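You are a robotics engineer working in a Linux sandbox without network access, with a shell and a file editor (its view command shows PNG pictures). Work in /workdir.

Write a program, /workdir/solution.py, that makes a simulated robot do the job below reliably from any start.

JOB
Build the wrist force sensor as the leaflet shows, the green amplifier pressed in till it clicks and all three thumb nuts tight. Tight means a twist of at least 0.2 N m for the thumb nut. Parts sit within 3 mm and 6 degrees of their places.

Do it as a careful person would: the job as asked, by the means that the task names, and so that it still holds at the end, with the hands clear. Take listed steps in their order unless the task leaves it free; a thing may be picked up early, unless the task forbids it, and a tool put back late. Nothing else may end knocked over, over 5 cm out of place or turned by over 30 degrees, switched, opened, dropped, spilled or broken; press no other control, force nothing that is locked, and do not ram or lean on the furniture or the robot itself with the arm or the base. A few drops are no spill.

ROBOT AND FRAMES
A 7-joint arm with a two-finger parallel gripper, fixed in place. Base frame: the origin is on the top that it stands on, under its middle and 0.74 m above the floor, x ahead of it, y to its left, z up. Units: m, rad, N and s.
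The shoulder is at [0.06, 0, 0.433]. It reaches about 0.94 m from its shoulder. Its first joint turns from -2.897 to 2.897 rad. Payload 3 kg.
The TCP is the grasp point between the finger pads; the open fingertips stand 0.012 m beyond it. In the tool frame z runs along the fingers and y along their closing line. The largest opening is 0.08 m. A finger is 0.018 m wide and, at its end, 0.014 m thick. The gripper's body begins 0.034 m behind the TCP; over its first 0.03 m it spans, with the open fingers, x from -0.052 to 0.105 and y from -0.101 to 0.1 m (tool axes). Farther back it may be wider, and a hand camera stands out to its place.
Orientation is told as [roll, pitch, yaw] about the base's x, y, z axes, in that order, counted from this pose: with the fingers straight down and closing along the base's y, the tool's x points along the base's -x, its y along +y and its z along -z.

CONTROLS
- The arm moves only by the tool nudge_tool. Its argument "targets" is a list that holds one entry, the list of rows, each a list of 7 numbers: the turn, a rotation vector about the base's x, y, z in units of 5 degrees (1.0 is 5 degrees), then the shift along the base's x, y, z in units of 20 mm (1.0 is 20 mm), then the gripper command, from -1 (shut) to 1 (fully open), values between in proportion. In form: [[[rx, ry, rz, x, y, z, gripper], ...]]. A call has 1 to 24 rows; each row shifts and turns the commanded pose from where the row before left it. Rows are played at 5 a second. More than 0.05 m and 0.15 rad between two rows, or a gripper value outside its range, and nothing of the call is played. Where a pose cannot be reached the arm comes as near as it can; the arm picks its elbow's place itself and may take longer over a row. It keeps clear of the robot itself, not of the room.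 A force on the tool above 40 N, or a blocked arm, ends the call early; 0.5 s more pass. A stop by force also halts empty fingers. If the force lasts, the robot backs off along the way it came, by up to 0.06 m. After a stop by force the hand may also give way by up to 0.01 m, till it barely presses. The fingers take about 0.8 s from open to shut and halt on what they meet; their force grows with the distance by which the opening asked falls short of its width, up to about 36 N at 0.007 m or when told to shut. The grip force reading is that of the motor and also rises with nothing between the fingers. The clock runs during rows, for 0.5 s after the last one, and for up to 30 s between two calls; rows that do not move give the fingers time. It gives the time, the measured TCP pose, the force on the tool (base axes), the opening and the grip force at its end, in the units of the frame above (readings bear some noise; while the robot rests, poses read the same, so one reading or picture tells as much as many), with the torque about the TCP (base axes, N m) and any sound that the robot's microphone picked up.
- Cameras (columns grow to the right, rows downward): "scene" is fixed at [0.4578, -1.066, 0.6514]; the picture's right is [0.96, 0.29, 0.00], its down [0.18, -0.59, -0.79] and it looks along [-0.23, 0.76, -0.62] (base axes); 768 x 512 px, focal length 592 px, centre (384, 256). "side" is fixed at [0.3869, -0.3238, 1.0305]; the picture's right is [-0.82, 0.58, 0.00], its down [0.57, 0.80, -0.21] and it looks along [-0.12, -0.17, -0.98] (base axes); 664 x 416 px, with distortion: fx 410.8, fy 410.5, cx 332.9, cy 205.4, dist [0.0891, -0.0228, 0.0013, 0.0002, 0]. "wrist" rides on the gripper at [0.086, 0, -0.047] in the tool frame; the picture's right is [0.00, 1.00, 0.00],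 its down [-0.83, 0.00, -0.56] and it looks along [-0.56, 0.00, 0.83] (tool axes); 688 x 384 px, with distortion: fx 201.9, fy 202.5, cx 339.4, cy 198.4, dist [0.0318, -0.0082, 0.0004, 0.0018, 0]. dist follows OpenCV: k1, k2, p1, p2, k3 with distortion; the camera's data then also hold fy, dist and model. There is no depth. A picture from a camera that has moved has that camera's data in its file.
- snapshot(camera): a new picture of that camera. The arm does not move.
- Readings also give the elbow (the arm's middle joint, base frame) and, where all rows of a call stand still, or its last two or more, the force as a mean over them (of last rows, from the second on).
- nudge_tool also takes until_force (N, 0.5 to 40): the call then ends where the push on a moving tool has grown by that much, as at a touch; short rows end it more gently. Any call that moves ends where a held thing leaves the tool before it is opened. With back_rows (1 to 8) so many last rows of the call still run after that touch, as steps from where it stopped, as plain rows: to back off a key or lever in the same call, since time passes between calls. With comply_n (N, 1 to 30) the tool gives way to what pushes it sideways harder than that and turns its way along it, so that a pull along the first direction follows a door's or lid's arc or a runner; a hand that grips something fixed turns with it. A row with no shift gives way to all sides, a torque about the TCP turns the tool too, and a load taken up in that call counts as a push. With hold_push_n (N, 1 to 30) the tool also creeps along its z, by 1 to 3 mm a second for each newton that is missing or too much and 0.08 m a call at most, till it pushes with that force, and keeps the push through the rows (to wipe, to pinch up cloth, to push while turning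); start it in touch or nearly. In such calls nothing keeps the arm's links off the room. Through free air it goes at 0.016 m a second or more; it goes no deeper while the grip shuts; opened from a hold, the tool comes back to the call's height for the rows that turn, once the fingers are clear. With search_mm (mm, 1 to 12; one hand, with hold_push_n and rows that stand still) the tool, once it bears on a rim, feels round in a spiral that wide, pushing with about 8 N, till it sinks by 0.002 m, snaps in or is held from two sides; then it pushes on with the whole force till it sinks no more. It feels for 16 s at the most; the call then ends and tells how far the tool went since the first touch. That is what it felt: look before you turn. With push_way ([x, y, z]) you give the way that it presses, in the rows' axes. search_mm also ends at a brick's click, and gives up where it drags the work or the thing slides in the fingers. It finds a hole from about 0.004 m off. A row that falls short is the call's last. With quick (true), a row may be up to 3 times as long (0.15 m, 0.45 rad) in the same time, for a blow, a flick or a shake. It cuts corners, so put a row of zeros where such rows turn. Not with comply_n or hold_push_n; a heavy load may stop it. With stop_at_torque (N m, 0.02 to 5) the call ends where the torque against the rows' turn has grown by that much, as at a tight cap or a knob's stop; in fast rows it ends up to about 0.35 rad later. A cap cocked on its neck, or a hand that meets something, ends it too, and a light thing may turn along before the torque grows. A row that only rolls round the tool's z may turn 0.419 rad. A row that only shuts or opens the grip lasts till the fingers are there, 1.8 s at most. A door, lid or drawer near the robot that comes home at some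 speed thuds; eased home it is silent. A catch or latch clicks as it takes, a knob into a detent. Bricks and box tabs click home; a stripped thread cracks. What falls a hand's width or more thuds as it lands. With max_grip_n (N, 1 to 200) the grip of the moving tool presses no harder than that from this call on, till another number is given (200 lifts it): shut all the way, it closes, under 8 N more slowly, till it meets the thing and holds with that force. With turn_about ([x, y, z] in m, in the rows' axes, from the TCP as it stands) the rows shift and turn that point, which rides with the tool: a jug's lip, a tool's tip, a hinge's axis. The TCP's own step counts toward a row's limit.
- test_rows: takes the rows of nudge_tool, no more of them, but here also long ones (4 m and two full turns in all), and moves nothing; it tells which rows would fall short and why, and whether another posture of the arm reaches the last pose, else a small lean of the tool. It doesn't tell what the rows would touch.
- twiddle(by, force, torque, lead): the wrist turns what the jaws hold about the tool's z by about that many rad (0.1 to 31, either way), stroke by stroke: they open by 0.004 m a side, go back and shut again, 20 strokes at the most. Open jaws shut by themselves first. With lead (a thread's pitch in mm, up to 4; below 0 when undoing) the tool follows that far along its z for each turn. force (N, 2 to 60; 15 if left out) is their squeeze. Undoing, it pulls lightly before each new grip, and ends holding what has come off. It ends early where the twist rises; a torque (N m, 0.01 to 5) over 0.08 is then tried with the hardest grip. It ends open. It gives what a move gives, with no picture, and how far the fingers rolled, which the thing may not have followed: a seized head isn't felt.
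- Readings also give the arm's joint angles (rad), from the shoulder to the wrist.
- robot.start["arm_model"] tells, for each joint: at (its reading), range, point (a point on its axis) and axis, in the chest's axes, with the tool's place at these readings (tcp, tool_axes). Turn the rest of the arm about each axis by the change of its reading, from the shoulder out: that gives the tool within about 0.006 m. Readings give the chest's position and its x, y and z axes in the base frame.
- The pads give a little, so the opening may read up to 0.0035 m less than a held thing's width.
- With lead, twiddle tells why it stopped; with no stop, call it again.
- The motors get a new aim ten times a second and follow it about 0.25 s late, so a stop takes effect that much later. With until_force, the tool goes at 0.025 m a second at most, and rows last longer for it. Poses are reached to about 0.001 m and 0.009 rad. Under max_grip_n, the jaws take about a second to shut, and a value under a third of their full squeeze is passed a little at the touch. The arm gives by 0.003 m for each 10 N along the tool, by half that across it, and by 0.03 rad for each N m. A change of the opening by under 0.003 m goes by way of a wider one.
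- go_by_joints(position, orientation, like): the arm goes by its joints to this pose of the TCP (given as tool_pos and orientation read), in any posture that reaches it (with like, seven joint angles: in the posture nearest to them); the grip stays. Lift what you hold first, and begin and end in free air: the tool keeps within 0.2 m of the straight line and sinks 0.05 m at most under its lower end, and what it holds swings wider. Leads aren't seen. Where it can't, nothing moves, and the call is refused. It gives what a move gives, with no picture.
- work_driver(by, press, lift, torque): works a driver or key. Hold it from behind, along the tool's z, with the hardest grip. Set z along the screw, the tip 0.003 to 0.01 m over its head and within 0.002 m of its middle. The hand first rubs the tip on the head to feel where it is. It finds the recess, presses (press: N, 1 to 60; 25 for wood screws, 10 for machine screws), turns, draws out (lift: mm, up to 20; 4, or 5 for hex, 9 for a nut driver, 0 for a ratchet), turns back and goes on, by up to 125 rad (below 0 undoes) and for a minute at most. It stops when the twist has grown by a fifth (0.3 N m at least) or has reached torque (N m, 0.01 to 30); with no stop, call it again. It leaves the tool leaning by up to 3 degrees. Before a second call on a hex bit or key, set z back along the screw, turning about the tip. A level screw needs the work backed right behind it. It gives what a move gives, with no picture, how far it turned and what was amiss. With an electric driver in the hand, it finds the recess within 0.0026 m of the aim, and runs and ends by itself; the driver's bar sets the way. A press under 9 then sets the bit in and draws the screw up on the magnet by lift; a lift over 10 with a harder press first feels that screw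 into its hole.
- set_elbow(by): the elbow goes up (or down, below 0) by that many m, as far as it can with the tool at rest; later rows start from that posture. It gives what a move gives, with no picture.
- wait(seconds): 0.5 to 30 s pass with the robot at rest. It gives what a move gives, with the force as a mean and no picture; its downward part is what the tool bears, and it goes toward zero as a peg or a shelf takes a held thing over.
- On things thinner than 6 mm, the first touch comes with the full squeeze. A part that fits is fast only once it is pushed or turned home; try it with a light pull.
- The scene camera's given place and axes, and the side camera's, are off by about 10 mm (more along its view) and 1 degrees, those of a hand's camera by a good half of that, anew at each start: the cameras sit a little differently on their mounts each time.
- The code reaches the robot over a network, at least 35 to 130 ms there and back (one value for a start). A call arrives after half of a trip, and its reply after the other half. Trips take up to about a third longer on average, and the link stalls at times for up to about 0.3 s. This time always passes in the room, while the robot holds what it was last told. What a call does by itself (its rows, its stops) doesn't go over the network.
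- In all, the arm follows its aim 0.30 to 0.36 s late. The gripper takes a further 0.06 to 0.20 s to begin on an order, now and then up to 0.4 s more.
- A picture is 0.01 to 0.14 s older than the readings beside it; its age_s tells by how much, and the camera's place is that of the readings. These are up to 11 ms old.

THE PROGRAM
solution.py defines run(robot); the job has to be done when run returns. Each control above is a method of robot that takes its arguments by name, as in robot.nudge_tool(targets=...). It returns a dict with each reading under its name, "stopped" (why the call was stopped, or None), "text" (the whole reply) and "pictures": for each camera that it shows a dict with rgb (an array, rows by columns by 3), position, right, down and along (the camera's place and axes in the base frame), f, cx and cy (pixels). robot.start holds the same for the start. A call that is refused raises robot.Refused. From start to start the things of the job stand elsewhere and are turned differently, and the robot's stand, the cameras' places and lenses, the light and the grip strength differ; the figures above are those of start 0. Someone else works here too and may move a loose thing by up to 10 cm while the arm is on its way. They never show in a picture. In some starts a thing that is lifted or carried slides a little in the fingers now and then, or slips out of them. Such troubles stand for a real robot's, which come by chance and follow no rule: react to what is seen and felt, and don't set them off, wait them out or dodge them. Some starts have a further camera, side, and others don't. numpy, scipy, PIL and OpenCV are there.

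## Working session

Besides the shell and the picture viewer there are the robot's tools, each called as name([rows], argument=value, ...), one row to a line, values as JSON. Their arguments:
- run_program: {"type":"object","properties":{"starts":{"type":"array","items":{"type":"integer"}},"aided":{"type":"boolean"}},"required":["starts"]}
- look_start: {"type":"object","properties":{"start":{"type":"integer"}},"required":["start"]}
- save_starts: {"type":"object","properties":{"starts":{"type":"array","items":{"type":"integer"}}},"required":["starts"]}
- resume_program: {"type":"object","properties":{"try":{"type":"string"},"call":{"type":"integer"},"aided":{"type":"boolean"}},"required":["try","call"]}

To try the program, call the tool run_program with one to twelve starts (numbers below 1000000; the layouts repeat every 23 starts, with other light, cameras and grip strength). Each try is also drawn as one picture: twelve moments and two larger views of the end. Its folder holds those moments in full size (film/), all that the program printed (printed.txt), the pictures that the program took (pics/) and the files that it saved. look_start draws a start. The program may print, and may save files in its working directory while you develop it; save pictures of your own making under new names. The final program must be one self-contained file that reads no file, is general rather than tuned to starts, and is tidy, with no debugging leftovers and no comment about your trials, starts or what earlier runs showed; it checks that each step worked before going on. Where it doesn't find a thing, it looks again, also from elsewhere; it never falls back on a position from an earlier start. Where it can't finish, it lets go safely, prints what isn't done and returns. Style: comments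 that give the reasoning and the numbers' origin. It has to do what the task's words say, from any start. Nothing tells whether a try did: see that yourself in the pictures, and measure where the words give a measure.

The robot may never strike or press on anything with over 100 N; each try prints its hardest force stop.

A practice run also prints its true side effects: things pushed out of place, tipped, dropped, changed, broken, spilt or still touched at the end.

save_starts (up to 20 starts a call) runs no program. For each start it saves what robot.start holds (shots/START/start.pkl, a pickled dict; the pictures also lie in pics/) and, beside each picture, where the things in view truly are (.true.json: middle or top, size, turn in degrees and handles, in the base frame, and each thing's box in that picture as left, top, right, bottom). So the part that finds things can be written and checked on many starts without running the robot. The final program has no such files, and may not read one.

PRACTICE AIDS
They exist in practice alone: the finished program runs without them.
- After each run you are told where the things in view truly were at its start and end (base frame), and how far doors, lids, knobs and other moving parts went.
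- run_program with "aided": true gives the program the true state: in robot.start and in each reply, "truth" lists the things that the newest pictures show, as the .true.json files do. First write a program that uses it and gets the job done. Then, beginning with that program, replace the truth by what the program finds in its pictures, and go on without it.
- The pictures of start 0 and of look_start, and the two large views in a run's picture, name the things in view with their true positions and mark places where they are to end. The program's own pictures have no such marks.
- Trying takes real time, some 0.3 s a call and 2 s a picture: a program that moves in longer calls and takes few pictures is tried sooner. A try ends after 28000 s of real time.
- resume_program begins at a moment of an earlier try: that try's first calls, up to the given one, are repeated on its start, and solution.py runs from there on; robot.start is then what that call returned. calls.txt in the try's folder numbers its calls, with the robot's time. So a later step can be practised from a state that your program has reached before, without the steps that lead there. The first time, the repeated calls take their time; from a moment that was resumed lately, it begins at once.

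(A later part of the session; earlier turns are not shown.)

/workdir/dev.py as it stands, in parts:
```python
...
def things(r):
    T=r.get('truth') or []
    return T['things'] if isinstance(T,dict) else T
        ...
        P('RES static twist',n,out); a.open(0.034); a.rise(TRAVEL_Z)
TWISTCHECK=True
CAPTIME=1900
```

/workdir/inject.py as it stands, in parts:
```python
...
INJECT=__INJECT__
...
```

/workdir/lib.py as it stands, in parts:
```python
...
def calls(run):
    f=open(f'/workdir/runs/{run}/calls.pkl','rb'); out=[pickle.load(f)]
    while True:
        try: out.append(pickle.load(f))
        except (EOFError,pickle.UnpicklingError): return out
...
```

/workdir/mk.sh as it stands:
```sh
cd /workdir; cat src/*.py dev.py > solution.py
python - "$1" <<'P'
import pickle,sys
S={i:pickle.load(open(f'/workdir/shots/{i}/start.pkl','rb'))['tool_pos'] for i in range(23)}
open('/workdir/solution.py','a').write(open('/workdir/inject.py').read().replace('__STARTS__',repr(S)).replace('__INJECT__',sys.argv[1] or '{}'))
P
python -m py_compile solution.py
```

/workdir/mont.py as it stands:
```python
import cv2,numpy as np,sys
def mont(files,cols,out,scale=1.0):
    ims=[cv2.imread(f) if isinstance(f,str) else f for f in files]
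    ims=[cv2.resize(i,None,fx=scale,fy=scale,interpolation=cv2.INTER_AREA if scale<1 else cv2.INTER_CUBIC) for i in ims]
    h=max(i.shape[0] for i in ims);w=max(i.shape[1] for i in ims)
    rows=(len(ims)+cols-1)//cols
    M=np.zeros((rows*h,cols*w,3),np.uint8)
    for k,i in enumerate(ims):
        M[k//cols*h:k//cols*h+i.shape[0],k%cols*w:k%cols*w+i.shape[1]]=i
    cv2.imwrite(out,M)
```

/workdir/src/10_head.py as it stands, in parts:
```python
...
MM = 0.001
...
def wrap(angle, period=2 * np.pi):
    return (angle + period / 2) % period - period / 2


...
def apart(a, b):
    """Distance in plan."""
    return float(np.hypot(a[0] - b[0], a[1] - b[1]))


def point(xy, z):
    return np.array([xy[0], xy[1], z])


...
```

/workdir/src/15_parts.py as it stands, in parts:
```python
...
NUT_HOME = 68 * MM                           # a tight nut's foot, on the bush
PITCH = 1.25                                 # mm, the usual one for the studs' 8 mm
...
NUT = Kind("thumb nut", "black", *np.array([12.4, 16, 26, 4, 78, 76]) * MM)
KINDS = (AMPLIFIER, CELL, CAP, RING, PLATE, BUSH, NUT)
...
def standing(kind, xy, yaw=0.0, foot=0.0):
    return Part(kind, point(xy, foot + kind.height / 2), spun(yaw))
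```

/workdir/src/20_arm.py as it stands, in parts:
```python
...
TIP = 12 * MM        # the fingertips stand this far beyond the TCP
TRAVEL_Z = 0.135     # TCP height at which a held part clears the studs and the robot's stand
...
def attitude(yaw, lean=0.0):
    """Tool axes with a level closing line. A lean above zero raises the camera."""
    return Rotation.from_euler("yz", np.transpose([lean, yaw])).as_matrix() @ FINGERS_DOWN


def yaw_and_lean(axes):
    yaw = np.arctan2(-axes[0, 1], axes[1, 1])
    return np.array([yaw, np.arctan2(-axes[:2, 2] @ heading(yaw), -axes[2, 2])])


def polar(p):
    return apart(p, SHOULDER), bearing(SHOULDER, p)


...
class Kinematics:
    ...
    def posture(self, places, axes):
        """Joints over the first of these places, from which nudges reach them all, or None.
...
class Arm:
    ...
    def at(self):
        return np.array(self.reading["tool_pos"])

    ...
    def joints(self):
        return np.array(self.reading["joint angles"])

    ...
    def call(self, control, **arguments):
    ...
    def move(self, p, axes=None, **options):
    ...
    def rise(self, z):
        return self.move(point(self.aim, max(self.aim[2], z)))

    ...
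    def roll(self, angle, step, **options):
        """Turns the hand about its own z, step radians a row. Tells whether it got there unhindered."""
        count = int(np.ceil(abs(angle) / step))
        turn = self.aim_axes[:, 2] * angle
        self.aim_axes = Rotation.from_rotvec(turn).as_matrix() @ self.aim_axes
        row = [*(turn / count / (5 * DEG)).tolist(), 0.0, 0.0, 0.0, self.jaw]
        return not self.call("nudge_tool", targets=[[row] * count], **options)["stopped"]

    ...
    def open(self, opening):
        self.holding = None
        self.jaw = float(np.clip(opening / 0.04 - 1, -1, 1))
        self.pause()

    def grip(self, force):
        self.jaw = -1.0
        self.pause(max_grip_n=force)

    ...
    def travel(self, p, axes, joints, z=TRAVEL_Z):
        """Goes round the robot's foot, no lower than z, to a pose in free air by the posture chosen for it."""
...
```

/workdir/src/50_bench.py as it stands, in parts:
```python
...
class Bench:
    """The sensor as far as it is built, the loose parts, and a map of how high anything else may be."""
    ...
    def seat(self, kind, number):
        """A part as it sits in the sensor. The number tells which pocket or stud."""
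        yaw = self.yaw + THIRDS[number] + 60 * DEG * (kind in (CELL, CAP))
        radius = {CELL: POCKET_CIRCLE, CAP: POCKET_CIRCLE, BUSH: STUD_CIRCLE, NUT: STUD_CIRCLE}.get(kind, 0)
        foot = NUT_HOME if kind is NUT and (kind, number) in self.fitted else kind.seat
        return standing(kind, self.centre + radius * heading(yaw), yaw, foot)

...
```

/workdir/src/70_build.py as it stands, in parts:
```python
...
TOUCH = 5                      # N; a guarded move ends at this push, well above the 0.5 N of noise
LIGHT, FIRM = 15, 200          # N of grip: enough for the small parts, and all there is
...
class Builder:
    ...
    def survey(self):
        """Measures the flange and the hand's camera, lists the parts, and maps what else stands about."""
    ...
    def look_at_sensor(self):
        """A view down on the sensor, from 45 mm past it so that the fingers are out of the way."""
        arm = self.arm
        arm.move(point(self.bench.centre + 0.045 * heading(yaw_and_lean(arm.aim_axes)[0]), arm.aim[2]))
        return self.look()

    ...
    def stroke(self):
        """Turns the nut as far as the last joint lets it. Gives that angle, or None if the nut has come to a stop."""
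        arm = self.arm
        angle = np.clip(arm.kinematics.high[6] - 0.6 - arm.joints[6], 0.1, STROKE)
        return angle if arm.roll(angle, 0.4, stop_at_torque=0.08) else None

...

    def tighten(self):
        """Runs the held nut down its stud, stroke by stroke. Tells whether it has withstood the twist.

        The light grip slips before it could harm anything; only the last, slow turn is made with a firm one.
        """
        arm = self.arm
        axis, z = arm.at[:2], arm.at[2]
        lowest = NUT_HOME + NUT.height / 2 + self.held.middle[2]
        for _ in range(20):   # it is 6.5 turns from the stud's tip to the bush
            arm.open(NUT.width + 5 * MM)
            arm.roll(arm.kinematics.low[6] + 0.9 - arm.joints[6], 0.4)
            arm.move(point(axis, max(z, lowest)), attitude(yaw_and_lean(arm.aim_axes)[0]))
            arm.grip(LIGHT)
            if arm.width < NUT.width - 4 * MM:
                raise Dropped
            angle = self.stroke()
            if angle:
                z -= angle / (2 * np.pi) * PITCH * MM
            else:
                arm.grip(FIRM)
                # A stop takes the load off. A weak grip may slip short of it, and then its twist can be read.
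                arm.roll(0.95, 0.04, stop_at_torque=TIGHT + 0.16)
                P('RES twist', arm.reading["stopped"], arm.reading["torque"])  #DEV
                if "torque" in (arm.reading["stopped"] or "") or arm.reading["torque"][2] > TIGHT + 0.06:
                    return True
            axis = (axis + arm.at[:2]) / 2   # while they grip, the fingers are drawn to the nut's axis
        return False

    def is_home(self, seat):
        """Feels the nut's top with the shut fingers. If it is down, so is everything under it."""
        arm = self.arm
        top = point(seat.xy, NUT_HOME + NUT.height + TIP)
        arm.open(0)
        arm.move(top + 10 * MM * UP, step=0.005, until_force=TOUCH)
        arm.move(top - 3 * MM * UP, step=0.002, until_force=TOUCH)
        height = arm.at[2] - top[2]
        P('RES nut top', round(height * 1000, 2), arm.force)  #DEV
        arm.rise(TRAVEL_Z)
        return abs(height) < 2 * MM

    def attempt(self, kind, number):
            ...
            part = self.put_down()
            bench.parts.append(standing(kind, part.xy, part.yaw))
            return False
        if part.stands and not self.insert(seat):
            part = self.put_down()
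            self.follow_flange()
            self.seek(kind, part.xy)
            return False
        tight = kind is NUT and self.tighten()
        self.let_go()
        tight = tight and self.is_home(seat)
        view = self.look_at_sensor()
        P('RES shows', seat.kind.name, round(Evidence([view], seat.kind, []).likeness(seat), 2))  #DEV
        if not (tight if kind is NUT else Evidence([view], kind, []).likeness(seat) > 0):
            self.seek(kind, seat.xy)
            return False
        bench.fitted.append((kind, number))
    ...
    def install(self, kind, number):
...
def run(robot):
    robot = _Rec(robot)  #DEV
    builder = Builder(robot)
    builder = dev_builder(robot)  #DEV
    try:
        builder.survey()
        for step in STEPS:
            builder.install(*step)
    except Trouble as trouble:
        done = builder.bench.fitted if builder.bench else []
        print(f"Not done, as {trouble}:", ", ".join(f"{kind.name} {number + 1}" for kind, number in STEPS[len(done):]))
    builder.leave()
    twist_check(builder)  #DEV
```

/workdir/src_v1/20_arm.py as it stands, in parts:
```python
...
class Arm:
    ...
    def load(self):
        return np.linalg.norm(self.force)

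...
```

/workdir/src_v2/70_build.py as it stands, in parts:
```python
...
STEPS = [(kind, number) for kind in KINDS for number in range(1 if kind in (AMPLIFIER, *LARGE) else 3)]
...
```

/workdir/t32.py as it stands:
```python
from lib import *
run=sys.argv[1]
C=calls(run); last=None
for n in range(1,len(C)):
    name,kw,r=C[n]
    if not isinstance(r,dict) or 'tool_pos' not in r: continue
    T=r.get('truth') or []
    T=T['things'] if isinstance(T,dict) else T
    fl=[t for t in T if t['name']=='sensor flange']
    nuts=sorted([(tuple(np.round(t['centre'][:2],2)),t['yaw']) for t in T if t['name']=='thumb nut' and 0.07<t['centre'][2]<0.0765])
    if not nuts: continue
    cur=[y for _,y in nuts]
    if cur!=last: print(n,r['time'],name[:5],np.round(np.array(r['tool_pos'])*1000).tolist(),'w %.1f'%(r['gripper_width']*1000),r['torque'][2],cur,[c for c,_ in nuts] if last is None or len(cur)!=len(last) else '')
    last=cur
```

```bash
cd /workdir && cat > t33.py <<'E'
from lib import *
C=calls(sys.argv[1]); prev=None
for n in range(int(sys.argv[2]),int(sys.argv[3])):
    name,kw,r=C[n]
    if not isinstance(r,dict) or 'tool_pos' not in r: continue
    T=r.get('truth') or []
    T=T['things'] if isinstance(T,dict) else T
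    cur=[(t['name'][-5:],t['centre'],t['yaw'],t['tilt'],t['foot_top_z']) for t in T]
    if prev and len(prev)==len(cur):
        d=[c for c,p in zip(cur,prev) if c!=p]
        if d: print(n,'; '.join('%s z%.0f %s y%.0f t%d'%(c[0],c[1][2]*1000,[round(x*1000) for x in c[4]],c[2],c[3]) for c in d))
    prev=cur
E
python t33.py 020_start18 560 625; python - <<'E'
import sys
exec(open('/workdir/lib.py').read())
C=calls('020_start18')
print(C[600][2]['truth'].keys() if isinstance(C[600][2]['truth'],dict) else 'list')
print(C[600][2].keys())
E
```

```text
562  bush z60 [53, 68] y-113 t0
563 plate z56 [46, 67] y179 t0; b nut z82 [74, 90] y92 t0
564 b nut z82 [74, 90] y93 t0
568 b nut z81 [73, 89] y-100 t0
573 b nut z81 [73, 89] y65 t0
574 b nut z81 [73, 89] y64 t0
578 b nut z80 [72, 88] y-118 t0
583 d cap z40 [34, 46] y72 t0; b nut z79 [71, 87] y61 t0
584 b nut z79 [71, 87] y62 t0
587 d cap z40 [34, 46] y-17 t0;  bush z60 [53, 68] y-114 t0; plate z56 [46, 67] y179 t0; odule z30 [22, 38] y-1 t0; b nut z79 [71, 87] y61 t0
588  bush z61 [53, 68] y112 t0;  bush z60 [53, 68] y-113 t0; b nut z76 [68, 84] y-7 t0; b nut z79 [71, 87] y-121 t0; b nut z76 [68, 84] y8 t0
589 b nut z76 [68, 84] y9 t0
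593  bush z60 [53, 68] y113 t0;  bush z61 [53, 68] y-113 t0;  bush z61 [53, 68] y-152 t0; plate z57 [45, 68] y179 t0; b nut z76 [68, 84] y-2 t0; b nut z78 [70, 86] y60 t0; b nut z76 [68, 84] y15 t0
594  bush z61 [53, 68] y112 t0;  bush z60 [53, 68] y-113 t0;  bush z60 [53, 68] y-152 t0; plate z56 [46, 67] y179 t0; b nut z76 [68, 84] y-1 t0; b nut z76 [68, 84] y17 t0
595 b nut z76 [68, 84] y0 t0; b nut z76 [68, 84] y18 t0
597  bush z60 [53, 68] y112 t0; d cap z40 [34, 46] y72 t0;  bush z61 [53, 68] y-113 t0;  bush z61 [53, 68] y-152 t0;  ring z31 [16, 46] y112 t0; plate z57 [46, 68] y179 t0; b nut z76 [68, 84] y2 t0; b nut z76 [68, 84] y21 t0
598 d cap z40 [34, 46] y71 t0; plate z57 [45, 68] y179 t0; b nut z76 [68, 84] y8 t0; b nut z78 [70, 86] y-120 t0; b nut z76 [68, 84] y28 t0
599  bush z61 [53, 68] y113 t0;  bush z60 [53, 68] y-113 t0;  bush z61 [53, 68] y-151 t0; plate z57 [46, 67] y180 t0; b nut z76 [68, 84] y10 t0; b nut z76 [68, 84] y30 t0
600 d cap z40 [34, 46] y72 t0; b nut z76 [68, 84] y11 t0
602 b nut z76 [68, 84] y14 t0; b nut z76 [68, 84] y32 t0
603  bush z61 [53, 68] y112 t0; d cap z40 [34, 46] y71 t0; b nut z76 [68, 84] y21 t0; b nut z77 [69, 85] y57 t0; b nut z76 [68, 84] y38 t0
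604  bush z60 [53, 68] y112 t0;  bush z61 [53, 68] y-113 t0;  bush z61 [53, 68] y-151 t0; plate z57 [45, 68] y180 t0; b nut z76 [68, 84] y24 t0; b nut z76 [68, 84] y42 t0
605  bush z61 [53, 68] y112 t0;  bush z60 [53, 68] y-113 t0;  bush z61 [53, 68] y-151 t0; plate z57 [46, 67] y180 t0; b nut z76 [68, 84] y25 t0
607 b nut z76 [68, 84] y28 t0; b nut z76 [68, 84] y45 t0
608  bush z60 [53, 68] y112 t0;  bush z61 [53, 68] y-112 t0;  bush z61 [53, 68] y-151 t0; plate z57 [46, 68] y180 t0; b nut z76 [68, 84] y36 t0; b nut z76 [68, 84] y-122 t0; b nut z76 [68, 84] y55 t0
609  bush z61 [53, 68] y112 t0;  bush z60 [53, 68] y-112 t0; plate z57 [46, 67] y180 t0; b nut z76 [68, 84] y37 t0; b nut z76 [68, 84] y56 t0
612 d cap z40 [34, 46] y-17 t0; d cap z40 [34, 46] y71 t0; b nut z76 [68, 84] y39 t0; b nut z76 [68, 84] y58 t0
613  bush z61 [53, 68] y112 t0; b nut z76 [68, 84] y41 t0; b nut z76 [68, 84] y161 t0; b nut z76 [68, 84] y61 t0
615 d cap z40 [34, 46] y-17 t0;  bush z60 [53, 68] y111 t0; d cap z40 [34, 46] y71 t0;  bush z60 [53, 68] y-112 t0; plate z56 [46, 67] y180 t0; b nut z76 [68, 84] y108 t0
619  bush z61 [53, 68] y-151 t0; b nut z76 [68, 84] y108 t0
620 d cap z40 [34, 46] y-17 t0; d cap z40 [34, 46] y71 t0;  bush z61 [53, 68] y-151 t0;  ring z31 [16, 46] y112 t0; plate z56 [46, 67] y180 t0
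621 b nut z76 [68, 84] y109 t0
622 d cap z40 [34, 46] y-17 t0; b nut z76 [68, 84] y99 t0
623 d cap z40 [34, 46] y-17 t0
list
dict_keys(['stopped', 'text', 'time', 'tool_pos', 'orientation', 'ft_force', 'torque', 'gripper_width', 'finger_force', 'joint angles', 'elbow', "joints allow a turn about the tool's z of", 'chest position', 'chest axes', 'truth', 'pictures'])
```

```bash
cd /workdir && python t31.py 020_start16 | head -40; python t31.py 020_start21 | head -24; grep -h -B1 -A0 "RES twiddle" runs/0*/out.txt | cut -c1-330 | head -30
```

```text
466 [0.277, -0.395] asked -215 hand -88.4 nut -82 (-134) w 24.9 Tz -0.07 N 14.1 STOP 90.0
468 [0.277, -0.395] asked -54 hand -54.1 nut -51 (175) w 24.7 Tz 0.18 N 21.5  90.0
473 [0.277, -0.395] asked -228 hand -7.0 nut -1 (174) w 25.2 Tz 0.02 N 11.3 STOP 90.0
475 [0.277, -0.395] asked -54 hand -54.6 nut -4 (170) w 25.2 Tz 0.08 N 22.1  90.0
480 [0.277, -0.395] asked -229 hand -25.1 nut 0 (171) w 25.5 Tz 0.0 N 12.7 STOP 90.0
482 [0.277, -0.395] asked -54 hand -54.4 nut -3 (168) w 24.8 Tz 0.04 N 20.7  90.0
487 [0.277, -0.395] asked -229 hand -1.3 nut 1 (169) w 25.6 Tz 0.0 N 13.6 STOP 90.0
489 [0.277, -0.395] asked -54 hand -53.9 nut -3 (166) w 24.9 Tz 0.24 N 20.5  90.0
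494 [0.277, -0.395] asked -229 hand -0.1 nut 0 (166) w 25.4 Tz 0.0 N 12.4 STOP 90.0
496 [0.277, -0.395] asked -54 hand -54.4 nut -2 (164) w 24.5 Tz 0.03 N 20.5  90.0
501 [0.277, -0.395] asked -229 hand -0.7 nut 0 (165) w 25.5 Tz -0.06 N 13.1 STOP 90.0
503 [0.277, -0.395] asked -54 hand -54.5 nut -4 (161) w 25.0 Tz -0.05 N 20.8  90.0
508 [0.278, -0.395] asked -229 hand -4.8 nut 1 (164) w 25.7 Tz 0.12 N 12.8 STOP 90.0
510 [0.278, -0.395] asked -54 hand -54.5 nut -4 (160) w 24.9 Tz 0.02 N 20.4  90.0
515 [0.278, -0.395] asked -229 hand -1.7 nut 0 (161) w 25.0 Tz 0.0 N 11.4 STOP 90.0
517 [0.278, -0.395] asked -54 hand -54.4 nut -3 (158) w 24.9 Tz 0.04 N 21.9  90.0
522 [0.278, -0.395] asked -229 hand -0.8 nut 0 (159) w 25.2 Tz 0.04 N 11.3 STOP 90.0
524 [0.278, -0.395] asked -54 hand -54.6 nut -3 (156) w 25.2 Tz 0.09 N 22.0  90.0
529 [0.278, -0.395] asked -229 hand -1.1 nut 0 (157) w 25.0 Tz -0.07 N 13.1 STOP 90.0
531 [0.278, -0.395] asked -54 hand -54.6 nut -2 (155) w 25.3 Tz 0.1 N 21.6  90.0
560 [0.278, -0.395] asked -207 hand -3.9 nut 0 (156) w 25.6 Tz -0.08 N 13.2 STOP 90.0
562 [0.278, -0.395] asked -54 hand -54.0 nut -2 (154) w 25.2 Tz 0.2 N 21.6  90.0
567 [0.278, -0.395] asked -225 hand -13.9 nut 0 (154) w 25.5 Tz 0.0 N 12.5 STOP 90.0
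569 [0.278, -0.395] asked -54 hand -54.7 nut -1 (153) w 24.8 Tz 0.03 N 21.6  90.0
574 [0.278, -0.394] asked -228 hand -19.7 nut 1 (154) w 25.5 Tz 0.11 N 13.6 STOP 90.0
576 [0.278, -0.394] asked -54 hand -54.0 nut -2 (152) w 24.8 Tz 0.16 N 20.6  90.0
581 [0.278, -0.394] asked -227 hand -16.4 nut 0 (153) w 25.4 Tz 0.02 N 13.6 STOP 90.0
583 [0.278, -0.394] asked -54 hand -54.3 nut -1 (152) w 24.7 Tz 0.06 N 21.3  90.0
588 [0.278, -0.394] asked -228 hand -17.4 nut 0 (152) w 25.2 Tz -0.03 N 12.9 STOP 90.0
590 [0.278, -0.394] asked -54 hand -54.1 nut -1 (151) w 24.6 Tz 0.09 N 20.3  90.0
595 [0.278, -0.394] asked -227 hand -16.3 nut 1 (152) w 25.3 Tz -0.01 N 12.9 STOP 90.0
597 [0.278, -0.394] asked -54 hand -54.1 nut -1 (151) w 24.6 Tz 0.12 N 20.9  90.0
602 [0.278, -0.394] asked -227 hand -1.9 nut 0 (151) w 25.6 Tz -0.13 N 12.8 STOP 90.0
604 [0.278, -0.394] asked -54 hand -54.1 nut -1 (150) w 25.6 Tz 0.14 N 21.9  90.0
609 [0.278, -0.394] asked -229 hand -1.8 nut 0 (150) w 25.8 Tz -0.09 N 13.5 STOP 90.0
611 [0.278, -0.394] asked -54 hand -53.9 nut -1 (149) w 25.0 Tz 0.26 N 21.0  90.0
616 [0.278, -0.394] asked -229 hand -1.5 nut 0 (149) w 26.1 Tz -0.01 N 13.5 STOP 90.0
618 [0.278, -0.394] asked -54 hand -54.0 nut -1 (148) w 25.0 Tz 0.19 N 21.0  90.0
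623 [0.278, -0.394] asked -229 hand -0.7 nut 1 (149) w 25.8 Tz -0.04 N 12.8 STOP 90.0
625 [0.278, -0.394] asked -54 hand -53.9 nut -1 (148) w 25.2 Tz 0.26 N 21.1  90.0
309 [0.337, -0.213] asked 0 hand 12.0 nut nan (-93) w 25.5 Tz 0.02 N 14.1  0.0
372 [0.355, -0.327] asked -202 hand -92.9 nut -98 (138) w 25.3 Tz 0.0 N 13.7 STOP 0.0
374 [0.355, -0.327] asked -54 hand -43.9 nut -44 (94) w 24.7 Tz -0.01 N 36.0 STOP 0.0
455 [0.391, -0.264] asked -205 hand -129.5 nut -121 (99) w 25.2 Tz -0.01 N 13.7 STOP 0.0
457 [0.391, -0.264] asked -54 hand -54.2 nut -51 (49) w 24.8 Tz 0.11 N 36.0  0.0
462 [0.391, -0.264] asked -208 hand -12.3 nut -7 (42) w 24.9 Tz -0.05 N 13.8 STOP 0.0
464 [0.391, -0.264] asked -54 hand -53.8 nut -53 (-10) w 24.6 Tz 0.17 N 36.9  0.0
469 [0.391, -0.264] asked -219 hand -1.5 nut 0 (-10) w 25.8 Tz 0.04 N 15.5 STOP 0.0
471 [0.391, -0.264] asked -54 hand -46.4 nut -25 (-34) w 25.0 Tz -0.11 N 34.6 STOP 0.0
550 [0.318, -0.264] asked -205 hand -50.5 nut -37 (167) w 25.5 Tz 0.0 N 12.9 STOP 0.0
552 [0.318, -0.264] asked -54 hand -20.5 nut -17 (152) w 24.9 Tz -0.12 N 35.8 STOP 0.0
568 [0.355, -0.327] asked -1 hand -0.6 nut 0 (116) w 24.4 Tz 0.2 N 37.7  0.0
569 [0.355, -0.327] asked -1 hand -1.3 nut -1 (115) w 24.4 Tz 0.18 N 38.2  0.0
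570 [0.355, -0.327] asked -1 hand -1.2 nut -1 (114) w 24.4 Tz 0.2 N 37.9  0.0
571 [0.355, -0.327] asked -1 hand -1.2 nut -1 (113) w 24.4 Tz 0.16 N 38.3  0.0
572 [0.355, -0.327] asked -1 hand -1.2 nut -2 (111) w 24.4 Tz 0.23 N 38.0  0.0
573 [0.355, -0.327] asked -1 hand -0.8 nut 0 (111) w 24.4 Tz 0.32 N 38.0  0.0
574 [0.355, -0.327] asked -1 hand -1.3 nut -1 (110) w 24.4 Tz 0.29 N 38.2  0.0
575 [0.355, -0.327] asked -1 hand -1.1 nut -1 (109) w 24.4 Tz 0.28 N 38.3  0.0
576 [0.355, -0.327] asked -1 hand -1.1 nut -1 (108) w 24.4 Tz 0.29 N 38.2  0.0
577 [0.355, -0.327] asked -1 hand -1.1 nut -1 (107) w 24.4 Tz 0.3 N 38.0  0.0
578 [0.355, -0.327] asked -1 hand -1.0 nut -1 (106) w 24.4 Tz 0.27 N 37.9  0.0
579 [0.355, -0.327] asked -1 hand -1.2 nut -1 (105) w 24.4 Tz 0.35 N 37.4  0.0
586 [0.391, -0.264] asked -1 hand -0.8 nut 0 (-6) w 24.8 Tz 0.1 N 38.1  0.0
 #459 twidd 688.3 [277.4, -394.6, 88.1] [-0.2, 0.6, 150.2] F [0.22, -0.13, 0.15] w 40.7 q [-0.3, 0.7, -0.6, 2.4, 1.1, 0.4, 1.8]  fingers rolled: 19.373 strokes: 7
RES twiddle [-0.32 -0.37  4.1 ] None time: 688.3
 #460 twidd 754.1 [277.4, -394.5, 86.3] [0.1, 0.4, 149.9] F [-0.06, 0.07, -0.08] w 39.8 q [-0.3, 0.7, -0.6, 2.4, 1.2, 0.4, 1.8]  fingers rolled: 15.708 strokes: 6
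RES twiddle [-0.32 -0.27  2.3 ] None time: 754.1
 #461 twidd 816.1 [277.6, -394.3, 84.2] [0.4, -0.6, -145.7] F [0.06, 0.25, -0.15] w 38.9 q [-0.5, 0.6, -0.4, 2.4, 1.0, 0.3, 0.8]  fingers rolled: 8.308 strokes: 6
RES twiddle [-0.12 -0.07  0.2 ] None time: 816.1
 #462 twidd 884.0 [278.7, -394.3, 84.8] [0.5, 0.1, 154.2] F [0.13, 0.53, 0.08] w 40.6 q [-0.3, 0.7, -0.6, 2.4, 1.2, 0.4, 1.7]  fingers rolled: 16.755 strokes: 6
RES twiddle [ 0.98 -0.07  0.8 ] None time: 884.0
--
 #496 twidd 1000.3 [215.2, -358.1, 89.7] [-0.4, 0.8, 140.8] F [0.29, -0.19, 0.37] w 38.9 q [-0.5, 0.5, -0.4, 2.5, 1.2, 0.2, 1.7]  fingers rolled: 18.5 strokes: 7
RES twiddle [ 0.88 -0.49  4.3 ] None time: 1000.3
 #497 twidd 1066.2 [215.2, -358.1, 85.7] [0.2, 0.6, 140.9] F [-0.01, -0.16, 0.01] w 38.9 q [-0.4, 0.6, -0.5, 2.5, 1.3, 0.3, 1.7]  fingers rolled: 15.708 strokes: 6
RES twiddle [ 0.88 -0.49  0.3 ] None time: 1066.2
 #498 twidd 1136.4 [215.3, -357.6, 84.7] [0.1, -0.9, -72.9] F [0.09, 0.05, -0.05] w 39.6 q [-0.9, 0.5, -0.1, 2.6, 0.9, 0.0, -0.6] STOP fingers rolled: 9.564 strokes: 7 stopped: it turns too hard, or the strokes slip, at about 0.29 N m
RES twiddle [ 0.98  0.01 -0.7 ] it turns too hard, or the strokes slip, at about 0.29 N m time: 1136.4
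--
 #530 twidd 1243.8 [215.6, -430.7, 88.0] [-0.5, -0.3, 174.9] F [-0.01, -0.12, 0.07] w 39.6 q [-0.5, 0.7, -0.6, 2.4, 1.1, 0.4, 1.2]  fingers rolled: 20.001 strokes: 7
RES twiddle [ 0.72 -0.15  3.6 ] None time: 1243.8
 #531 twidd 1309.3 [215.2, -430.6, 86.2] [-1.1, -0.9, 145.1] F [0.26, 0.02, 0.04] w 40.6 q [-0.4, 0.7, -0.6, 2.3, 1.1, 0.5, 1.7]  fingers rolled: 16.232 strokes: 6
RES twiddle [ 0.32 -0.05  1.8 ] None time: 1309.3
 #532 twidd 1348.6 [215.2, -430.2, 85.5] [-0.7, 0.6, -142.4] F [-0.09, -0.06, 0.08] w 40.1 q [-0.6, 0.6, -0.4, 2.4, 0.9, 0.3, 0.6] STOP fingers rolled: 4.957 strokes: 4 stopped: the twist at the wrist rose to the torque asked for
RES twiddle [0.32 0.35 1.1 ] the twist at the wrist rose to the torque asked for time: 1348.6Exception ignored on flushing sys.stdout:
BrokenPipeError: [Errno 32] Broken pipe
```

```bash
cd /workdir && for r in 020_start16 020_start14 020_start18; do grep -n "RES fitted\|RES grip thumb" runs/$r/out.txt | tail -5; grep -c . runs/$r/calls.txt; done; grep -h "RES grip housing" runs/*/out.txt | awk '{print $NF}' | sort -n | tr '\n' ' '; head -3 runs/020_start16/calls.txt
```

```text
488:RES fitted preload bush 2 645.7
499:RES grip thumb nut 24.8 26.0 13.3
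676:RES grip thumb nut 25.5 26.0 15.0
865:RES grip thumb nut 25.4 26.0 14.4
1054:RES grip thumb nut 25.6 26.0 13.2
1007
816:RES grip thumb nut 25.0 25.0 13.2
845:RES grip thumb nut 25.1 26.0 13.4
874:RES grip thumb nut 25.5 25.0 12.9
903:RES grip thumb nut 25.4 26.0 14.8
932:RES grip thumb nut 25.7 24.9 12.7
782
548:RES fitted thumb nut 0 790.4
559:RES grip thumb nut 24.8 26.0 13.2
659:RES fitted thumb nut 1 968.7
670:RES grip thumb nut 25.2 26.0 12.0
762:RES fitted thumb nut 2 1142.2
687
21.8 21.8 21.8 22.0 22.1 22.2 30.9 34.8 38.8 44.3 1 4.3 s go_by_joints
2 5.4 s go_by_joints
3 6.5 s wait
```

```bash
cd /workdir && for r in 020_start16 020_start18 020_start14; do t=$(grep "RES fitted preload bush 2" runs/$r/out.txt | awk '{print $NF}'); echo $r $t; grep -n " $t s" runs/$r/calls.txt; grep "RES flange\|RES recentre [34]" runs/$r/out.txt; done; grep -h "RES grip housing" runs/0{17,18,20}*/out.txt; cat src/30_view.py | sed -n 1,60p
```

```text
020_start16 645.7
385:385 645.7 s wait
RES flange [ 235.03 -394.88] -0.10151356899134495 [-4.5 -4.1 -9.2 -5.4  2.2  4.3]
020_start18 620.3
352:352 620.3 s wait
RES flange [344.63 284.94] 89.95519184409554 [  3.2  -0.  -13.3  -0.4  -4.9 -13.3]
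RES recentre 4 [0.43 0.92 0.37] 0.83 0.86
RES recentre 4 [0.27 0.88 0.05] 0.54 0.53
RES recentre 4 [-0.15  0.12 -0.79] 0.49 0.5
020_start14 575.3
319:319 575.3 s wait
RES flange [ 234.84 -395.04] 0.271274731523524 [-8.1  2.8 -0.   1.5  9.5  5.6]
RES grip housing ring 3.7 4.3 22.1
RES grip housing ring 5.0 4.3 22.2
RES grip housing ring 4.1 4.3 22.0
RES grip housing ring 4.3 4.3 21.8
RES grip housing ring 3.2 4.3 34.8
RES grip housing ring 5.3 4.3 21.8
RES grip housing ring 4.9 4.3 21.8
RES grip housing ring 4.4 4.3 44.3
RES grip housing ring 4.9 4.3 38.8
RES grip housing ring 3.6 4.3 30.9


# ---------------------------------------------------------------- pictures

class View:
    """A picture and its camera. The mount is that camera's error: a shift and a rotation vector."""

    def __init__(self, picture, mount=(0.0,) * 6, fingertip=None):
        self.fingertip = fingertip
        self.rgb = np.asarray(picture["rgb"])[..., :3].astype(np.float32)
        self.given_place = np.array(picture["position"], float)
        axes = np.transpose([picture["right"], picture["down"], picture["along"]])
        self.given_axes = Rotation.from_matrix(axes).as_matrix()
        self.focal = np.array([picture["f"], picture.get("fy", picture["f"])])
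        self.middle = np.array([picture["cx"], picture["cy"]])
        self.distortion = np.array(picture.get("dist", [0.0] * 5), float)
        self.set_mount(mount)
        # The root evens out the grain and the contrast of edges between dark and bright things.
        self.even = cv2.GaussianBlur(np.sqrt(self.rgb * 255), (0, 0), 0.6)
        red, green, blue = cv2.split(np.log(cv2.GaussianBlur(self.rgb, (0, 0), 0.9) + 4))
        # Ratios of the channels do not change with light and shade. Counted from the bench's own
        # colour, the commonest mild green, they do not change with the camera's cast either.
        colour = np.dstack([green - (red + blue) / 2, red - blue, (red + green + blue) / 3])
        mild = colour[(abs(colour[..., 0] - 0.19) < 0.08) & (colour[..., 1] > -0.2)]
        colour -= np.median(mild, axis=0) if len(mild) > 100 else (0.17, 0.1, 4.5)
        self.green, self.warm, self.bright = cv2.split(colour)
        self.bench = (abs(self.green) < 0.075) & (self.warm > -0.14) & (self.warm < 0.2)

    @property
    def finger_row(self):
        """The hand's camera sees the hand itself from this row down."""
        return self.project(self.fingertip)[1]

    def set_mount(self, mount):
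        self.place = self.given_place + self.given_axes @ mount[:3]
        self.axes = self.given_axes @ Rotation.from_rotvec(mount[3:]).as_matrix()

    def project(self, points):
        """Pixels of these points; those behind the camera or far to its side land off the picture."""
        local = (points - self.place) @ self.axes
        x, y = np.moveaxis(local[..., :2] / np.maximum(local[..., 2:], 1e-4), -1, 0).clip(-2.3, 2.3)
        k1, k2, p1, p2, _ = self.distortion
        square = np.minimum(x * x + y * y, 5)
        gain = 1 + k1 * square + k2 * square ** 2
        return np.stack([x * gain + 2 * p1 * x * y + p2 * (square + 2 * x * x),
                         y * gain + 2 * p2 * x * y + p1 * (square + 2 * y * y)], -1) * self.focal + self.middle

    def ground(self, pixel, z):
        """Where the ray through a pixel meets the level z, or None."""
        plain = (np.array([[pixel]], float) - self.middle) / self.focal
        ray = self.axes @ np.r_[cv2.undistortPoints(plain, np.eye(3), self.distortion).ravel(), 1]
        return (self.place + ray * (z - self.place[2]) / ray[2])[:2] if ray[2] < -0.2 else None

    def inside(self, pixels):
        return np.all((pixels > 2) & (pixels < np.array(self.rgb.shape[1::-1]) - 3), axis=-1)

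    def sample(self, layer, points):
        """A layer's values at these points, zero outside the picture."""
        return read_pixels(layer, self.project(points))
```

```bash
cd /workdir && cp -r src src_v3 && python - <<'E'
import re
p='src/70_build.py'; s=open(p).read()
a=s.index("    def tighten(self):"); b=s.index("    def is_home(self, seat):")
s=s[:a]+'''    def regrip(self, p, force):
        """Opens, turns the hand back, and takes the nut again with the TCP at p."""
        arm = self.arm
        arm.open(NUT.width + 5 * MM)
        arm.roll(arm.kinematics.low[6] + 0.9 - arm.joints[6], 0.4)
        arm.move(p, attitude(yaw_and_lean(arm.aim_axes)[0]))
        arm.grip(force)
        if arm.width < NUT.width - 4 * MM:
            raise Dropped

    def run_down(self):
        """Runs the held nut down its stud, stroke by stroke. Tells whether it has come to a stop."""
        arm = self.arm
        axis, z = arm.at[:2], arm.at[2]
        lowest = NUT_HOME + NUT.height / 2 + self.held.middle[2]
        for _ in range(20):   # it is 6.5 turns from the stud's tip to the bush
            self.regrip(point(axis, max(z, lowest)), LIGHT)
            angle = self.stroke()
            if angle is None:
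                return True
            z -= angle / (2 * np.pi) * PITCH * MM
            axis = (axis + arm.at[:2]) / 2   # while they grip, the fingers are drawn to the nut's axis
        return False

'''+s[b:]
s=s.replace("tight = kind is NUT and self.tighten()","tight = kind is NUT and self.run_down()")
s=s.replace('''        builder.survey()
        for step in STEPS:
''','''        builder.survey()
        for step in STEPS[len(builder.bench.fitted):]:  #DEV
            builder.install(*step)  #DEV
        for step in STEPS * 0:
''')
open(p,'w').write(s)
E
cat > prep.py <<'E'
# prep.py RUN NFITTED : saves the bench of that run for a resumed try
from lib import *
run,n=sys.argv[1],int(sys.argv[2])
P=lambda *a:None
b,views,m=survey(run)
C=calls(run); fl=None
d={k:v for k,v in b.__dict__.items() if k not in('parts','fitted','failed')}
left=[k for k,_ in STEPS[n:]]
d['_parts']=[(KINDS.index(p.kind),p.xy) for p in b.parts if p.kind in left]
d['_n']=n; d['_mount']=m
pickle.dump(d,open(f'/workdir/bench_{int(run.split("start")[1])}.pkl','wb')); print(d['centre'],d['yaw'],d['_parts'])
E
python prep.py 020_start16 12; python prep.py 020_start18 12
cat >> inject.py <<'E'
import glob as _glob
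def _resume_survey(s):
    ds=[_pk.load(open(f,'rb')) for f in _glob.glob('/workdir/bench_*.pkl')]
    d=min(ds,key=lambda d:apart(d['centre'],s.arm.at)+np.abs(d.get('_key',0)))
    b=s.bench=Bench(d['centre'],d['yaw']); b.__dict__.update(d); s.mount=d['_mount']
    b.fitted=list(STEPS[:RESUME]); left=[k for k,_ in STEPS[RESUME:]]
    b.parts=[standing(KINDS[k],xy) for k,xy in d['_parts'] if KINDS[k] in left]
    s.arm.kinematics.open_side=polar(b.centre)[1]; s.arm.snapped=True; s.arm.open(0.034)
RESUME=INJECT.get('resume')
if RESUME: Builder.survey=_resume_survey
if 'exp' in INJECT: exec(open('/workdir/'+INJECT['exp']).read())
E
sed -i 's/^TWISTCHECK=True/TWISTCHECK=False/' dev.py; sh mk.sh "{'resume':12}"; python -c "
import sys
exec(open('/workdir/lib.py').read()); print(len(STEPS), STEPS[11][0].name, STEPS[12][0].name)"
```

```text
[ 0.23503634 -0.39488568] -0.0008078409132795225 [(6, array([ 0.05636532, -0.40644036])), (6, array([ 0.26778609, -0.27728299])), (6, array([ 0.11098057, -0.19843351]))]
[0.34462983 0.28493686] 1.5694640901300523 [(6, array([0.25493487, 0.41616846])), (6, array([0.29775111, 0.1726671 ])), (6, array([0.34834114, 0.39322705]))]
15 preload bush thumb nut
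```

resume_program(try="020_start16", call=385, aided=true)

```text
start 16: the program ran to its end; ended at 1140 s after 263 calls; force stops 0; side effects: none; picture: runs/021_start16/film.png
truly, at the start (base frame, m): load cell middle [0.219, -0.17, 0.013], turned 32.0 degrees; load cap middle [0.093, -0.345, 0.006], turned -111.0 degrees; preload bush middle [0.333, -0.044, 0.008], turned -105.0 degrees; load cell middle [0.305, -0.229, 0.013], turned 31.0 degrees; load cap middle [0.144, -0.24, 0.006], turned 12.0 degrees; preload bush middle [0.132, -0.31, 0.008], turned -70.0 degrees; load cell middle [0.328, -0.107, 0.013], turned 140.0 degrees; load cap middle [0.336, -0.445, 0.006], turned 12.0 degrees; preload bush middle [0.171, -0.187, 0.008], turned -144.0 degrees; housing ring middle [0.322, -0.559, 0.015], turned 167.0 degrees; tool plate middle [0.103, -0.572, 0.011], turned -87.0 degrees; amplifier module middle [0.367, -0.367, 0.008], turned 85.0 degrees; thumb nut middle [0.27, -0.278, 0.008], turned -164.0 degrees; thumb nut middle [0.114, -0.198, 0.008], turned 170.0 degrees; thumb nut middle [0.057, -0.408, 0.008], turned -21.0 degrees; sensor flange middle [0.235, -0.395, 0.039], turned 90.0 degrees
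truly, at the end (base frame, m): load cell middle [0.197, -0.395, 0.029], turned 32.0 degrees; load cap middle [0.253, -0.363, 0.04], turned -109.0 degrees; preload bush middle [0.214, -0.431, 0.061], turned -98.0 degrees; load cell middle [0.254, -0.362, 0.028], turned 30.0 degrees; load cap middle [0.253, -0.429, 0.04], turned -2.0 degrees; preload bush middle [0.277, -0.395, 0.06], turned -69.0 degrees; load cell middle [0.254, -0.428, 0.028], turned 138.0 degrees; load cap middle [0.197, -0.396, 0.041], turned -22.0 degrees; preload bush middle [0.215, -0.358, 0.061], turned -143.0 degrees; housing ring middle [0.235, -0.395, 0.031], turned 164.0 degrees; tool plate middle [0.236, -0.395, 0.057], turned -30.0 degrees; thumb nut middle [0.277, -0.395, 0.076], turned -101.0 degrees; thumb nut middle [0.214, -0.431, 0.077], turned 105.0 degrees; thumb nut middle [0.214, -0.358, 0.076], turned 12.0 degrees; sensor flange middle [0.235, -0.395, 0.039], turned 90.0 degrees; tennis ball middle [0.248, -0.705, 0.037], turned 95.0 degrees
```

```bash
cd /workdir && grep "RES" runs/021_start16/out.txt | grep -v "way\|plan" | cut -c1-120; python t32.py 021_start16 | sed 's/np.float64//g' | head -64; tail -3 runs/021_start16/calls.txt
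```

```text
RES start None
RES grip thumb nut 24.9 26.0 13.2
RES down thumb nut [-0.48  0.03 -0.1 ] [ 0.2 -0.8  0.3] True
RES pull [-0.49  3.85 -1.83]
RES nut top 0.3 [ 0.5 -0.5  0.6]
RES shows thumb nut 0.39
RES recentre 1 [-0.47  0.05 -0.57] 0.5 0.5
RES fitted thumb nut 0 824.7
RES grip thumb nut 25.1 26.0 13.1
RES down thumb nut [-0.15  0.28 -0.31] [ 0.3 -0.4  0.4] True
RES pull [ 2.26 -3.6  -7.15]
RES nut top 0.6 [-0.7  0.   0.4]
RES shows thumb nut 0.64
RES recentre 1 [-0.58  0.59 -0.14] 0.45 0.49
RES fitted thumb nut 1 969.2
RES grip thumb nut 25.6 26.0 12.9
RES put down [ 346. -238.   18.] [ 75. -25.]
RES grip thumb nut 25.2 26.0 13.4
RES down thumb nut [-0.57 -0.46 -0.7 ] [ 0.6 -0.4 -0.1] True
RES pull [ 3.82  2.57 -5.18]
RES nut top 1.3 [-0.1 -0.6  1.1]
RES shows thumb nut 0.48
RES recentre 1 [-0.65  0.61 -0.  ] 0.42 0.43
RES fitted thumb nut 2 1138.1
82 804.2 nudge [277.0, -395.0, 85.0] w 25.0 0.06 [-51.0] [((0.28), (-0.4))]
87 812.4 nudge [277.0, -395.0, 85.0] w 24.9 -0.1 [-108.0] 
88 813.7 nudge [277.0, -394.0, 84.0] w 32.1 0.02 [-107.0] 
165 956.7 nudge [213.0, -358.0, 86.0] w 24.8 -0.06 [6.0, -108.0] [((0.21), (-0.36)), ((0.28), (-0.4))]
167 959.5 nudge [213.0, -358.0, 135.0] w 31.9 -0.03 [7.0, -108.0] 
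171 966.6 nudge [214.0, -358.0, 135.0] w 0.0 0.01 [8.0, -107.0] 
206 1034.0 nudge [215.0, -431.0, 92.0] w 24.9 0.01 [9.0, -107.0] 
218 1056.6 nudge [214.0, -431.0, 90.0] w 24.9 -0.03 [10.0, -107.0] 
219 1059.0 nudge [214.0, -431.0, 91.0] w 30.6 -0.01 [10.0, -106.0] 
223 1067.0 nudge [214.0, -431.0, 90.0] w 25.4 0.03 [10.0, -105.0] 
227 1075.0 nudge [214.0, -430.0, 89.0] w 25.2 -0.01 [10.0, -104.0] 
228 1077.5 nudge [213.0, -432.0, 88.0] w 25.2 0.03 [11.0, -104.0] 
233 1087.9 nudge [214.0, -431.0, 88.0] w 25.8 0.02 [11.0, -103.0] 
243 1107.0 nudge [214.0, -431.0, 87.0] w 25.7 0.04 [11.0, -102.0] 
253 1125.9 nudge [214.0, -431.0, 86.0] w 25.2 -0.05 [12.0, -101.0] 
646 1138.1 s wait
647 1138.2 s snapshot
648 1140.2 s nudge_tool
```

```bash
cd /workdir && cat > expA.py <<'E'
def yaws(B):
    T=things(B.arm.reading); out=[]
    for n in range(3):
        c=[t['yaw'] for t in T if t['name']=='thumb nut' and apart(t['centre'],B.bench.seat(NUT,n).xy)<0.015]
        out.append(c[0] if c else None)
    f=[(t['centre'][:2],t['yaw']) for t in T if t['name']=='sensor flange']
    return out,f
def goto(B,n,turn=1.0):
    a=B.arm; seat=B.bench.seat(NUT,n); ax=attitude(polar(seat.xy)[1]+turn); tcp=point(seat.xy,NUT_HOME+NUT.grip+TIP); up=point(tcp,TRAVEL_Z)
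    a.open(0.034); B.travel(up,ax,a.kinematics.posture((up,tcp),ax)); a.move(tcp,step=0.005,until_force=TOUCH); return tcp
def twist_check(B):
    a=B.arm; B.look_at_sensor()
    for rnd in range(2):
        for n in range(3):
            goto(B,n); P('RES before',n,yaws(B))
            r=a.call('twiddle',by=6.0,force=15,torque=0.3,lead=1.25); a.aim,a.aim_axes=a.at,a.axes
            P('RES twiddle',n,r['stopped'],[l for l in r['text'].split('\n') if 'roll' in l or 'strokes' in l],r['time'],yaws(B))
            a.open(0.034); a.rise(TRAVEL_Z)
E
sh mk.sh "{'resume':15,'exp':'expA.py'}"
```

```text
(no output)
```

resume_program(try="021_start16", call=647, aided=true)

```text
start 16: the program ran to its end; ended at 1375 s after 42 calls; force stops 0; side effects: none; picture: runs/022_start16/film.png
truly, at the start (base frame, m): load cell middle [0.219, -0.17, 0.013], turned 32.0 degrees; load cap middle [0.093, -0.345, 0.006], turned -111.0 degrees; preload bush middle [0.333, -0.044, 0.008], turned -105.0 degrees; load cell middle [0.305, -0.229, 0.013], turned 31.0 degrees; load cap middle [0.144, -0.24, 0.006], turned 12.0 degrees; preload bush middle [0.132, -0.31, 0.008], turned -70.0 degrees; load cell middle [0.328, -0.107, 0.013], turned 140.0 degrees; load cap middle [0.336, -0.445, 0.006], turned 12.0 degrees; preload bush middle [0.171, -0.187, 0.008], turned -144.0 degrees; housing ring middle [0.322, -0.559, 0.015], turned 167.0 degrees; tool plate middle [0.103, -0.572, 0.011], turned -87.0 degrees; amplifier module middle [0.367, -0.367, 0.008], turned 85.0 degrees; thumb nut middle [0.27, -0.278, 0.008], turned -164.0 degrees; thumb nut middle [0.114, -0.198, 0.008], turned 170.0 degrees; thumb nut middle [0.057, -0.408, 0.008], turned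 -21.0 degrees; sensor flange middle [0.235, -0.395, 0.039], turned 90.0 degrees
truly, at the end (base frame, m): preload bush middle [0.212, -0.429, 0.061], turned -96.0 degrees; preload bush middle [0.277, -0.396, 0.061], turned -72.0 degrees; preload bush middle [0.216, -0.356, 0.06], turned -147.0 degrees; housing ring middle [0.234, -0.394, 0.031], turned 162.0 degrees; tool plate middle [0.235, -0.393, 0.057], turned -33.0 degrees; thumb nut middle [0.276, -0.396, 0.076], turned -100.0 degrees; thumb nut middle [0.212, -0.429, 0.076], turned -32.0 degrees; thumb nut middle [0.215, -0.357, 0.076], turned -113.0 degrees; sensor flange middle [0.234, -0.394, 0.039], turned 87.0 degrees; tennis ball middle [0.248, -0.705, 0.037], turned 95.0 degrees; odds dish middle [0.248, -0.705, 0.014], turned 95.0 degrees; force sensor leaflet middle [-0.124, -0.426, 0.133], turned 103.0 degrees; finger pad carton middle [0.265, -0.817, 0.01], turned 174.0 degrees; grease tin middle [0.17, -0.82, 0.01], turned 90.0 degrees; wrist camera middle [0.36, -0.82, 0.01], turned 98.0 degrees
```

```bash
cd /workdir && grep RES runs/022_start16/out.txt; grep twidd runs/022_start16/out.txt | grep -v RES | cut -c1-200
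```

```text
RES start None
RES before 0 ([-97.0, -69.0, 35.0], [([0.235, -0.395], 90.0)])
RES twiddle 0 None ['fingers rolled: 6.004', 'strokes: 5'] 1191.3 ([-98.0, -67.0, 34.0], [([0.235, -0.395], 90.0)])
RES before 1 ([-98.0, -67.0, 34.0], [([0.235, -0.395], 90.0)])
RES twiddle 1 it turns too hard, or the strokes slip, at about 0.22 N m ['fingers rolled: 4.119', 'strokes: 4', 'stopped: it turns too hard, or the strokes slip, at about 0.22 N m'] 1229.6 ([-98.0, -97.0, 34.0], [([0.235, -0.394], 89.0)])
RES before 2 ([-98.0, -97.0, 34.0], [([0.235, -0.394], 89.0)])
RES twiddle 2 None ['fingers rolled: 6.004', 'strokes: 3'] 1262.1 ([-99.0, -96.0, -14.0], [([0.235, -0.394], 89.0)])
RES before 0 ([-99.0, -96.0, -14.0], [([0.235, -0.394], 89.0)])
RES twiddle 0 None ['fingers rolled: 6.004', 'strokes: 3'] 1292.2 ([-99.0, -96.0, -10.0], [([0.235, -0.394], 88.0)])
RES before 1 ([-99.0, -96.0, -10.0], [([0.235, -0.394], 88.0)])
RES twiddle 1 it turns too hard, or the strokes slip, at about 0.27 N m ['fingers rolled: 4.102', 'strokes: 4', 'stopped: it turns too hard, or the strokes slip, at about 0.27 N m'] 1330.8 ([-99.0, -112.0, -10.0], [([0.235, -0.393], 88.0)])
RES before 2 ([-99.0, -112.0, -10.0], [([0.235, -0.393], 88.0)])
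RES twiddle 2 None ['fingers rolled: 6.004', 'strokes: 5'] 1372.2 ([-100.0, -113.0, -32.0], [([0.234, -0.394], 87.0)])
 #10 twidd 1191.3 (650) [276.6, -394.7, 87.7] [0.1, -0.2, -168.2] F [0.0, 0.17, 0.06] w 39.7 q [-0.5, 0.6, -0.4, 2.4, 1.0, 0.3, 1.2]  fingers rolled: 6.004 strokes: 5
 #16 twidd 1229.6 (722) [215.0, -358.0, 85.6] [-0.1, 0.2, -82.8] F [0.04, -0.01, 0.18] w 39.8 q [-1.0, 0.5, -0.1, 2.6, 0.7, 0.0, -0.2] STOP fingers rolled: 4.119 strokes: 4 stopped: it turns too hard,
 #22 twidd 1262.1 (775) [212.7, -430.2, 85.7] [0.1, 0.0, -176.8] F [-0.04, -0.14, 0.29] w 39.2 q [-0.6, 0.6, -0.4, 2.4, 1.0, 0.3, 1.1]  fingers rolled: 6.004 strokes: 3
 #28 twidd 1292.2 (814) [276.3, -395.3, 85.9] [0.2, 0.1, -168.0] F [-0.21, 0.28, 0.1] w 40.4 q [-0.5, 0.6, -0.4, 2.4, 1.0, 0.3, 1.1]  fingers rolled: 6.004 strokes: 3
 #34 twidd 1330.8 (869) [215.2, -356.9, 85.1] [0.1, 0.0, -76.5] F [-0.15, 0.03, 0.09] w 40.4 q [-1.0, 0.5, -0.0, 2.6, 0.6, 0.0, -0.3] STOP fingers rolled: 4.102 strokes: 4 stopped: it turns too hard, 
 #40 twidd 1372.2 (941) [213.1, -428.8, 86.2] [0.1, 0.0, -177.4] F [0.31, -0.79, -0.04] w 40.3 q [-0.6, 0.6, -0.4, 2.4, 1.0, 0.3, 1.1]  fingers rolled: 6.004 strokes: 5
```

```bash
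cd /workdir && python - <<'E'
s=open('expA.py').read(); s=s[:s.index('def twist_check')]
open('exph.py','w').write(s)
open('expB.py','w').write('''exec(open('/workdir/exph.py').read())
def twist_check(B):
    a=B.arm; B.look_at_sensor()
    for n in (2,1,0):
        tcp=goto(B,n,2.0); P('RES before',n,yaws(B)); a.grip(FIRM)
        for step,ang in ((0.05,1.0),(0.05,1.0),(0.15,1.0),(0.15,1.0),(0.4,1.2),(0.4,1.2),(0.05,1.0)):
            if a.joints[6]+ang>a.kinematics.high[6]-0.6: B.regrip(point(a.at,tcp[2]),FIRM)
            t0=a.reading['torque'][2]; y0=a.reading['orientation'][2]
            ok=a.roll(ang,step,stop_at_torque=0.3-t0)
            P('RES roll',n,step,'T0',t0,'stop' if not ok else '-','hand %.0f'%np.degrees(wrap(a.reading['orientation'][2]-y0)),'T',a.reading['torque'][2],'w',a.width,'F',a.force,yaws(B))
        a.open(0.034); a.rise(TRAVEL_Z)
''')
E
sh mk.sh "{'resume':15,'exp':'expB.py'}"
```

```text
(no output)
```

resume_program(try="021_start16", call=647, aided=true)

```text
start 16: the program ran to its end; ended at 1278 s after 57 calls; force stops 0; side effects: none; picture: runs/023_start16/film.png
truly, at the start (base frame, m): load cell middle [0.219, -0.17, 0.013], turned 32.0 degrees; load cap middle [0.093, -0.345, 0.006], turned -111.0 degrees; preload bush middle [0.333, -0.044, 0.008], turned -105.0 degrees; load cell middle [0.305, -0.229, 0.013], turned 31.0 degrees; load cap middle [0.144, -0.24, 0.006], turned 12.0 degrees; preload bush middle [0.132, -0.31, 0.008], turned -70.0 degrees; load cell middle [0.328, -0.107, 0.013], turned 140.0 degrees; load cap middle [0.336, -0.445, 0.006], turned 12.0 degrees; preload bush middle [0.171, -0.187, 0.008], turned -144.0 degrees; housing ring middle [0.322, -0.559, 0.015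], turned 167.0 degrees; tool plate middle [0.103, -0.572, 0.011], turned -87.0 degrees; amplifier module middle [0.367, -0.367, 0.008], turned 85.0 degrees; thumb nut middle [0.27, -0.278, 0.008], turned -164.0 degrees; thumb nut middle [0.114, -0.198, 0.008], turned 170.0 degrees; thumb nut middle [0.057, -0.408, 0.008], turned -21.0 degrees; sensor flange middle [0.235, -0.395, 0.039], turned 90.0 degrees
truly, at the end (base frame, m): preload bush middle [0.213, -0.429, 0.061], turned -97.0 degrees; preload bush middle [0.277, -0.395, 0.061], turned -71.0 degrees; preload bush middle [0.215, -0.357, 0.06], turned -145.0 degrees; housing ring middle [0.235, -0.394, 0.031], turned 163.0 degrees; tool plate middle [0.236, -0.394, 0.057], turned -32.0 degrees; thumb nut middle [0.277, -0.395, 0.076], turned -99.0 degrees; thumb nut middle [0.213, -0.43, 0.077], turned -9.0 degrees; thumb nut middle [0.215, -0.357, 0.076], turned -120.0 degrees; sensor flange middle [0.235, -0.394, 0.039], turned 89.0 degrees; tennis ball middle [0.248, -0.705, 0.037], turned 95.0 degrees; odds dish middle [0.248, -0.705, 0.014], turned 95.0 degrees; force sensor leaflet middle [-0.124, -0.426, 0.133], turned 103.0 degrees; finger pad carton middle [0.265, -0.817, 0.01], turned 174.0 degrees
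```

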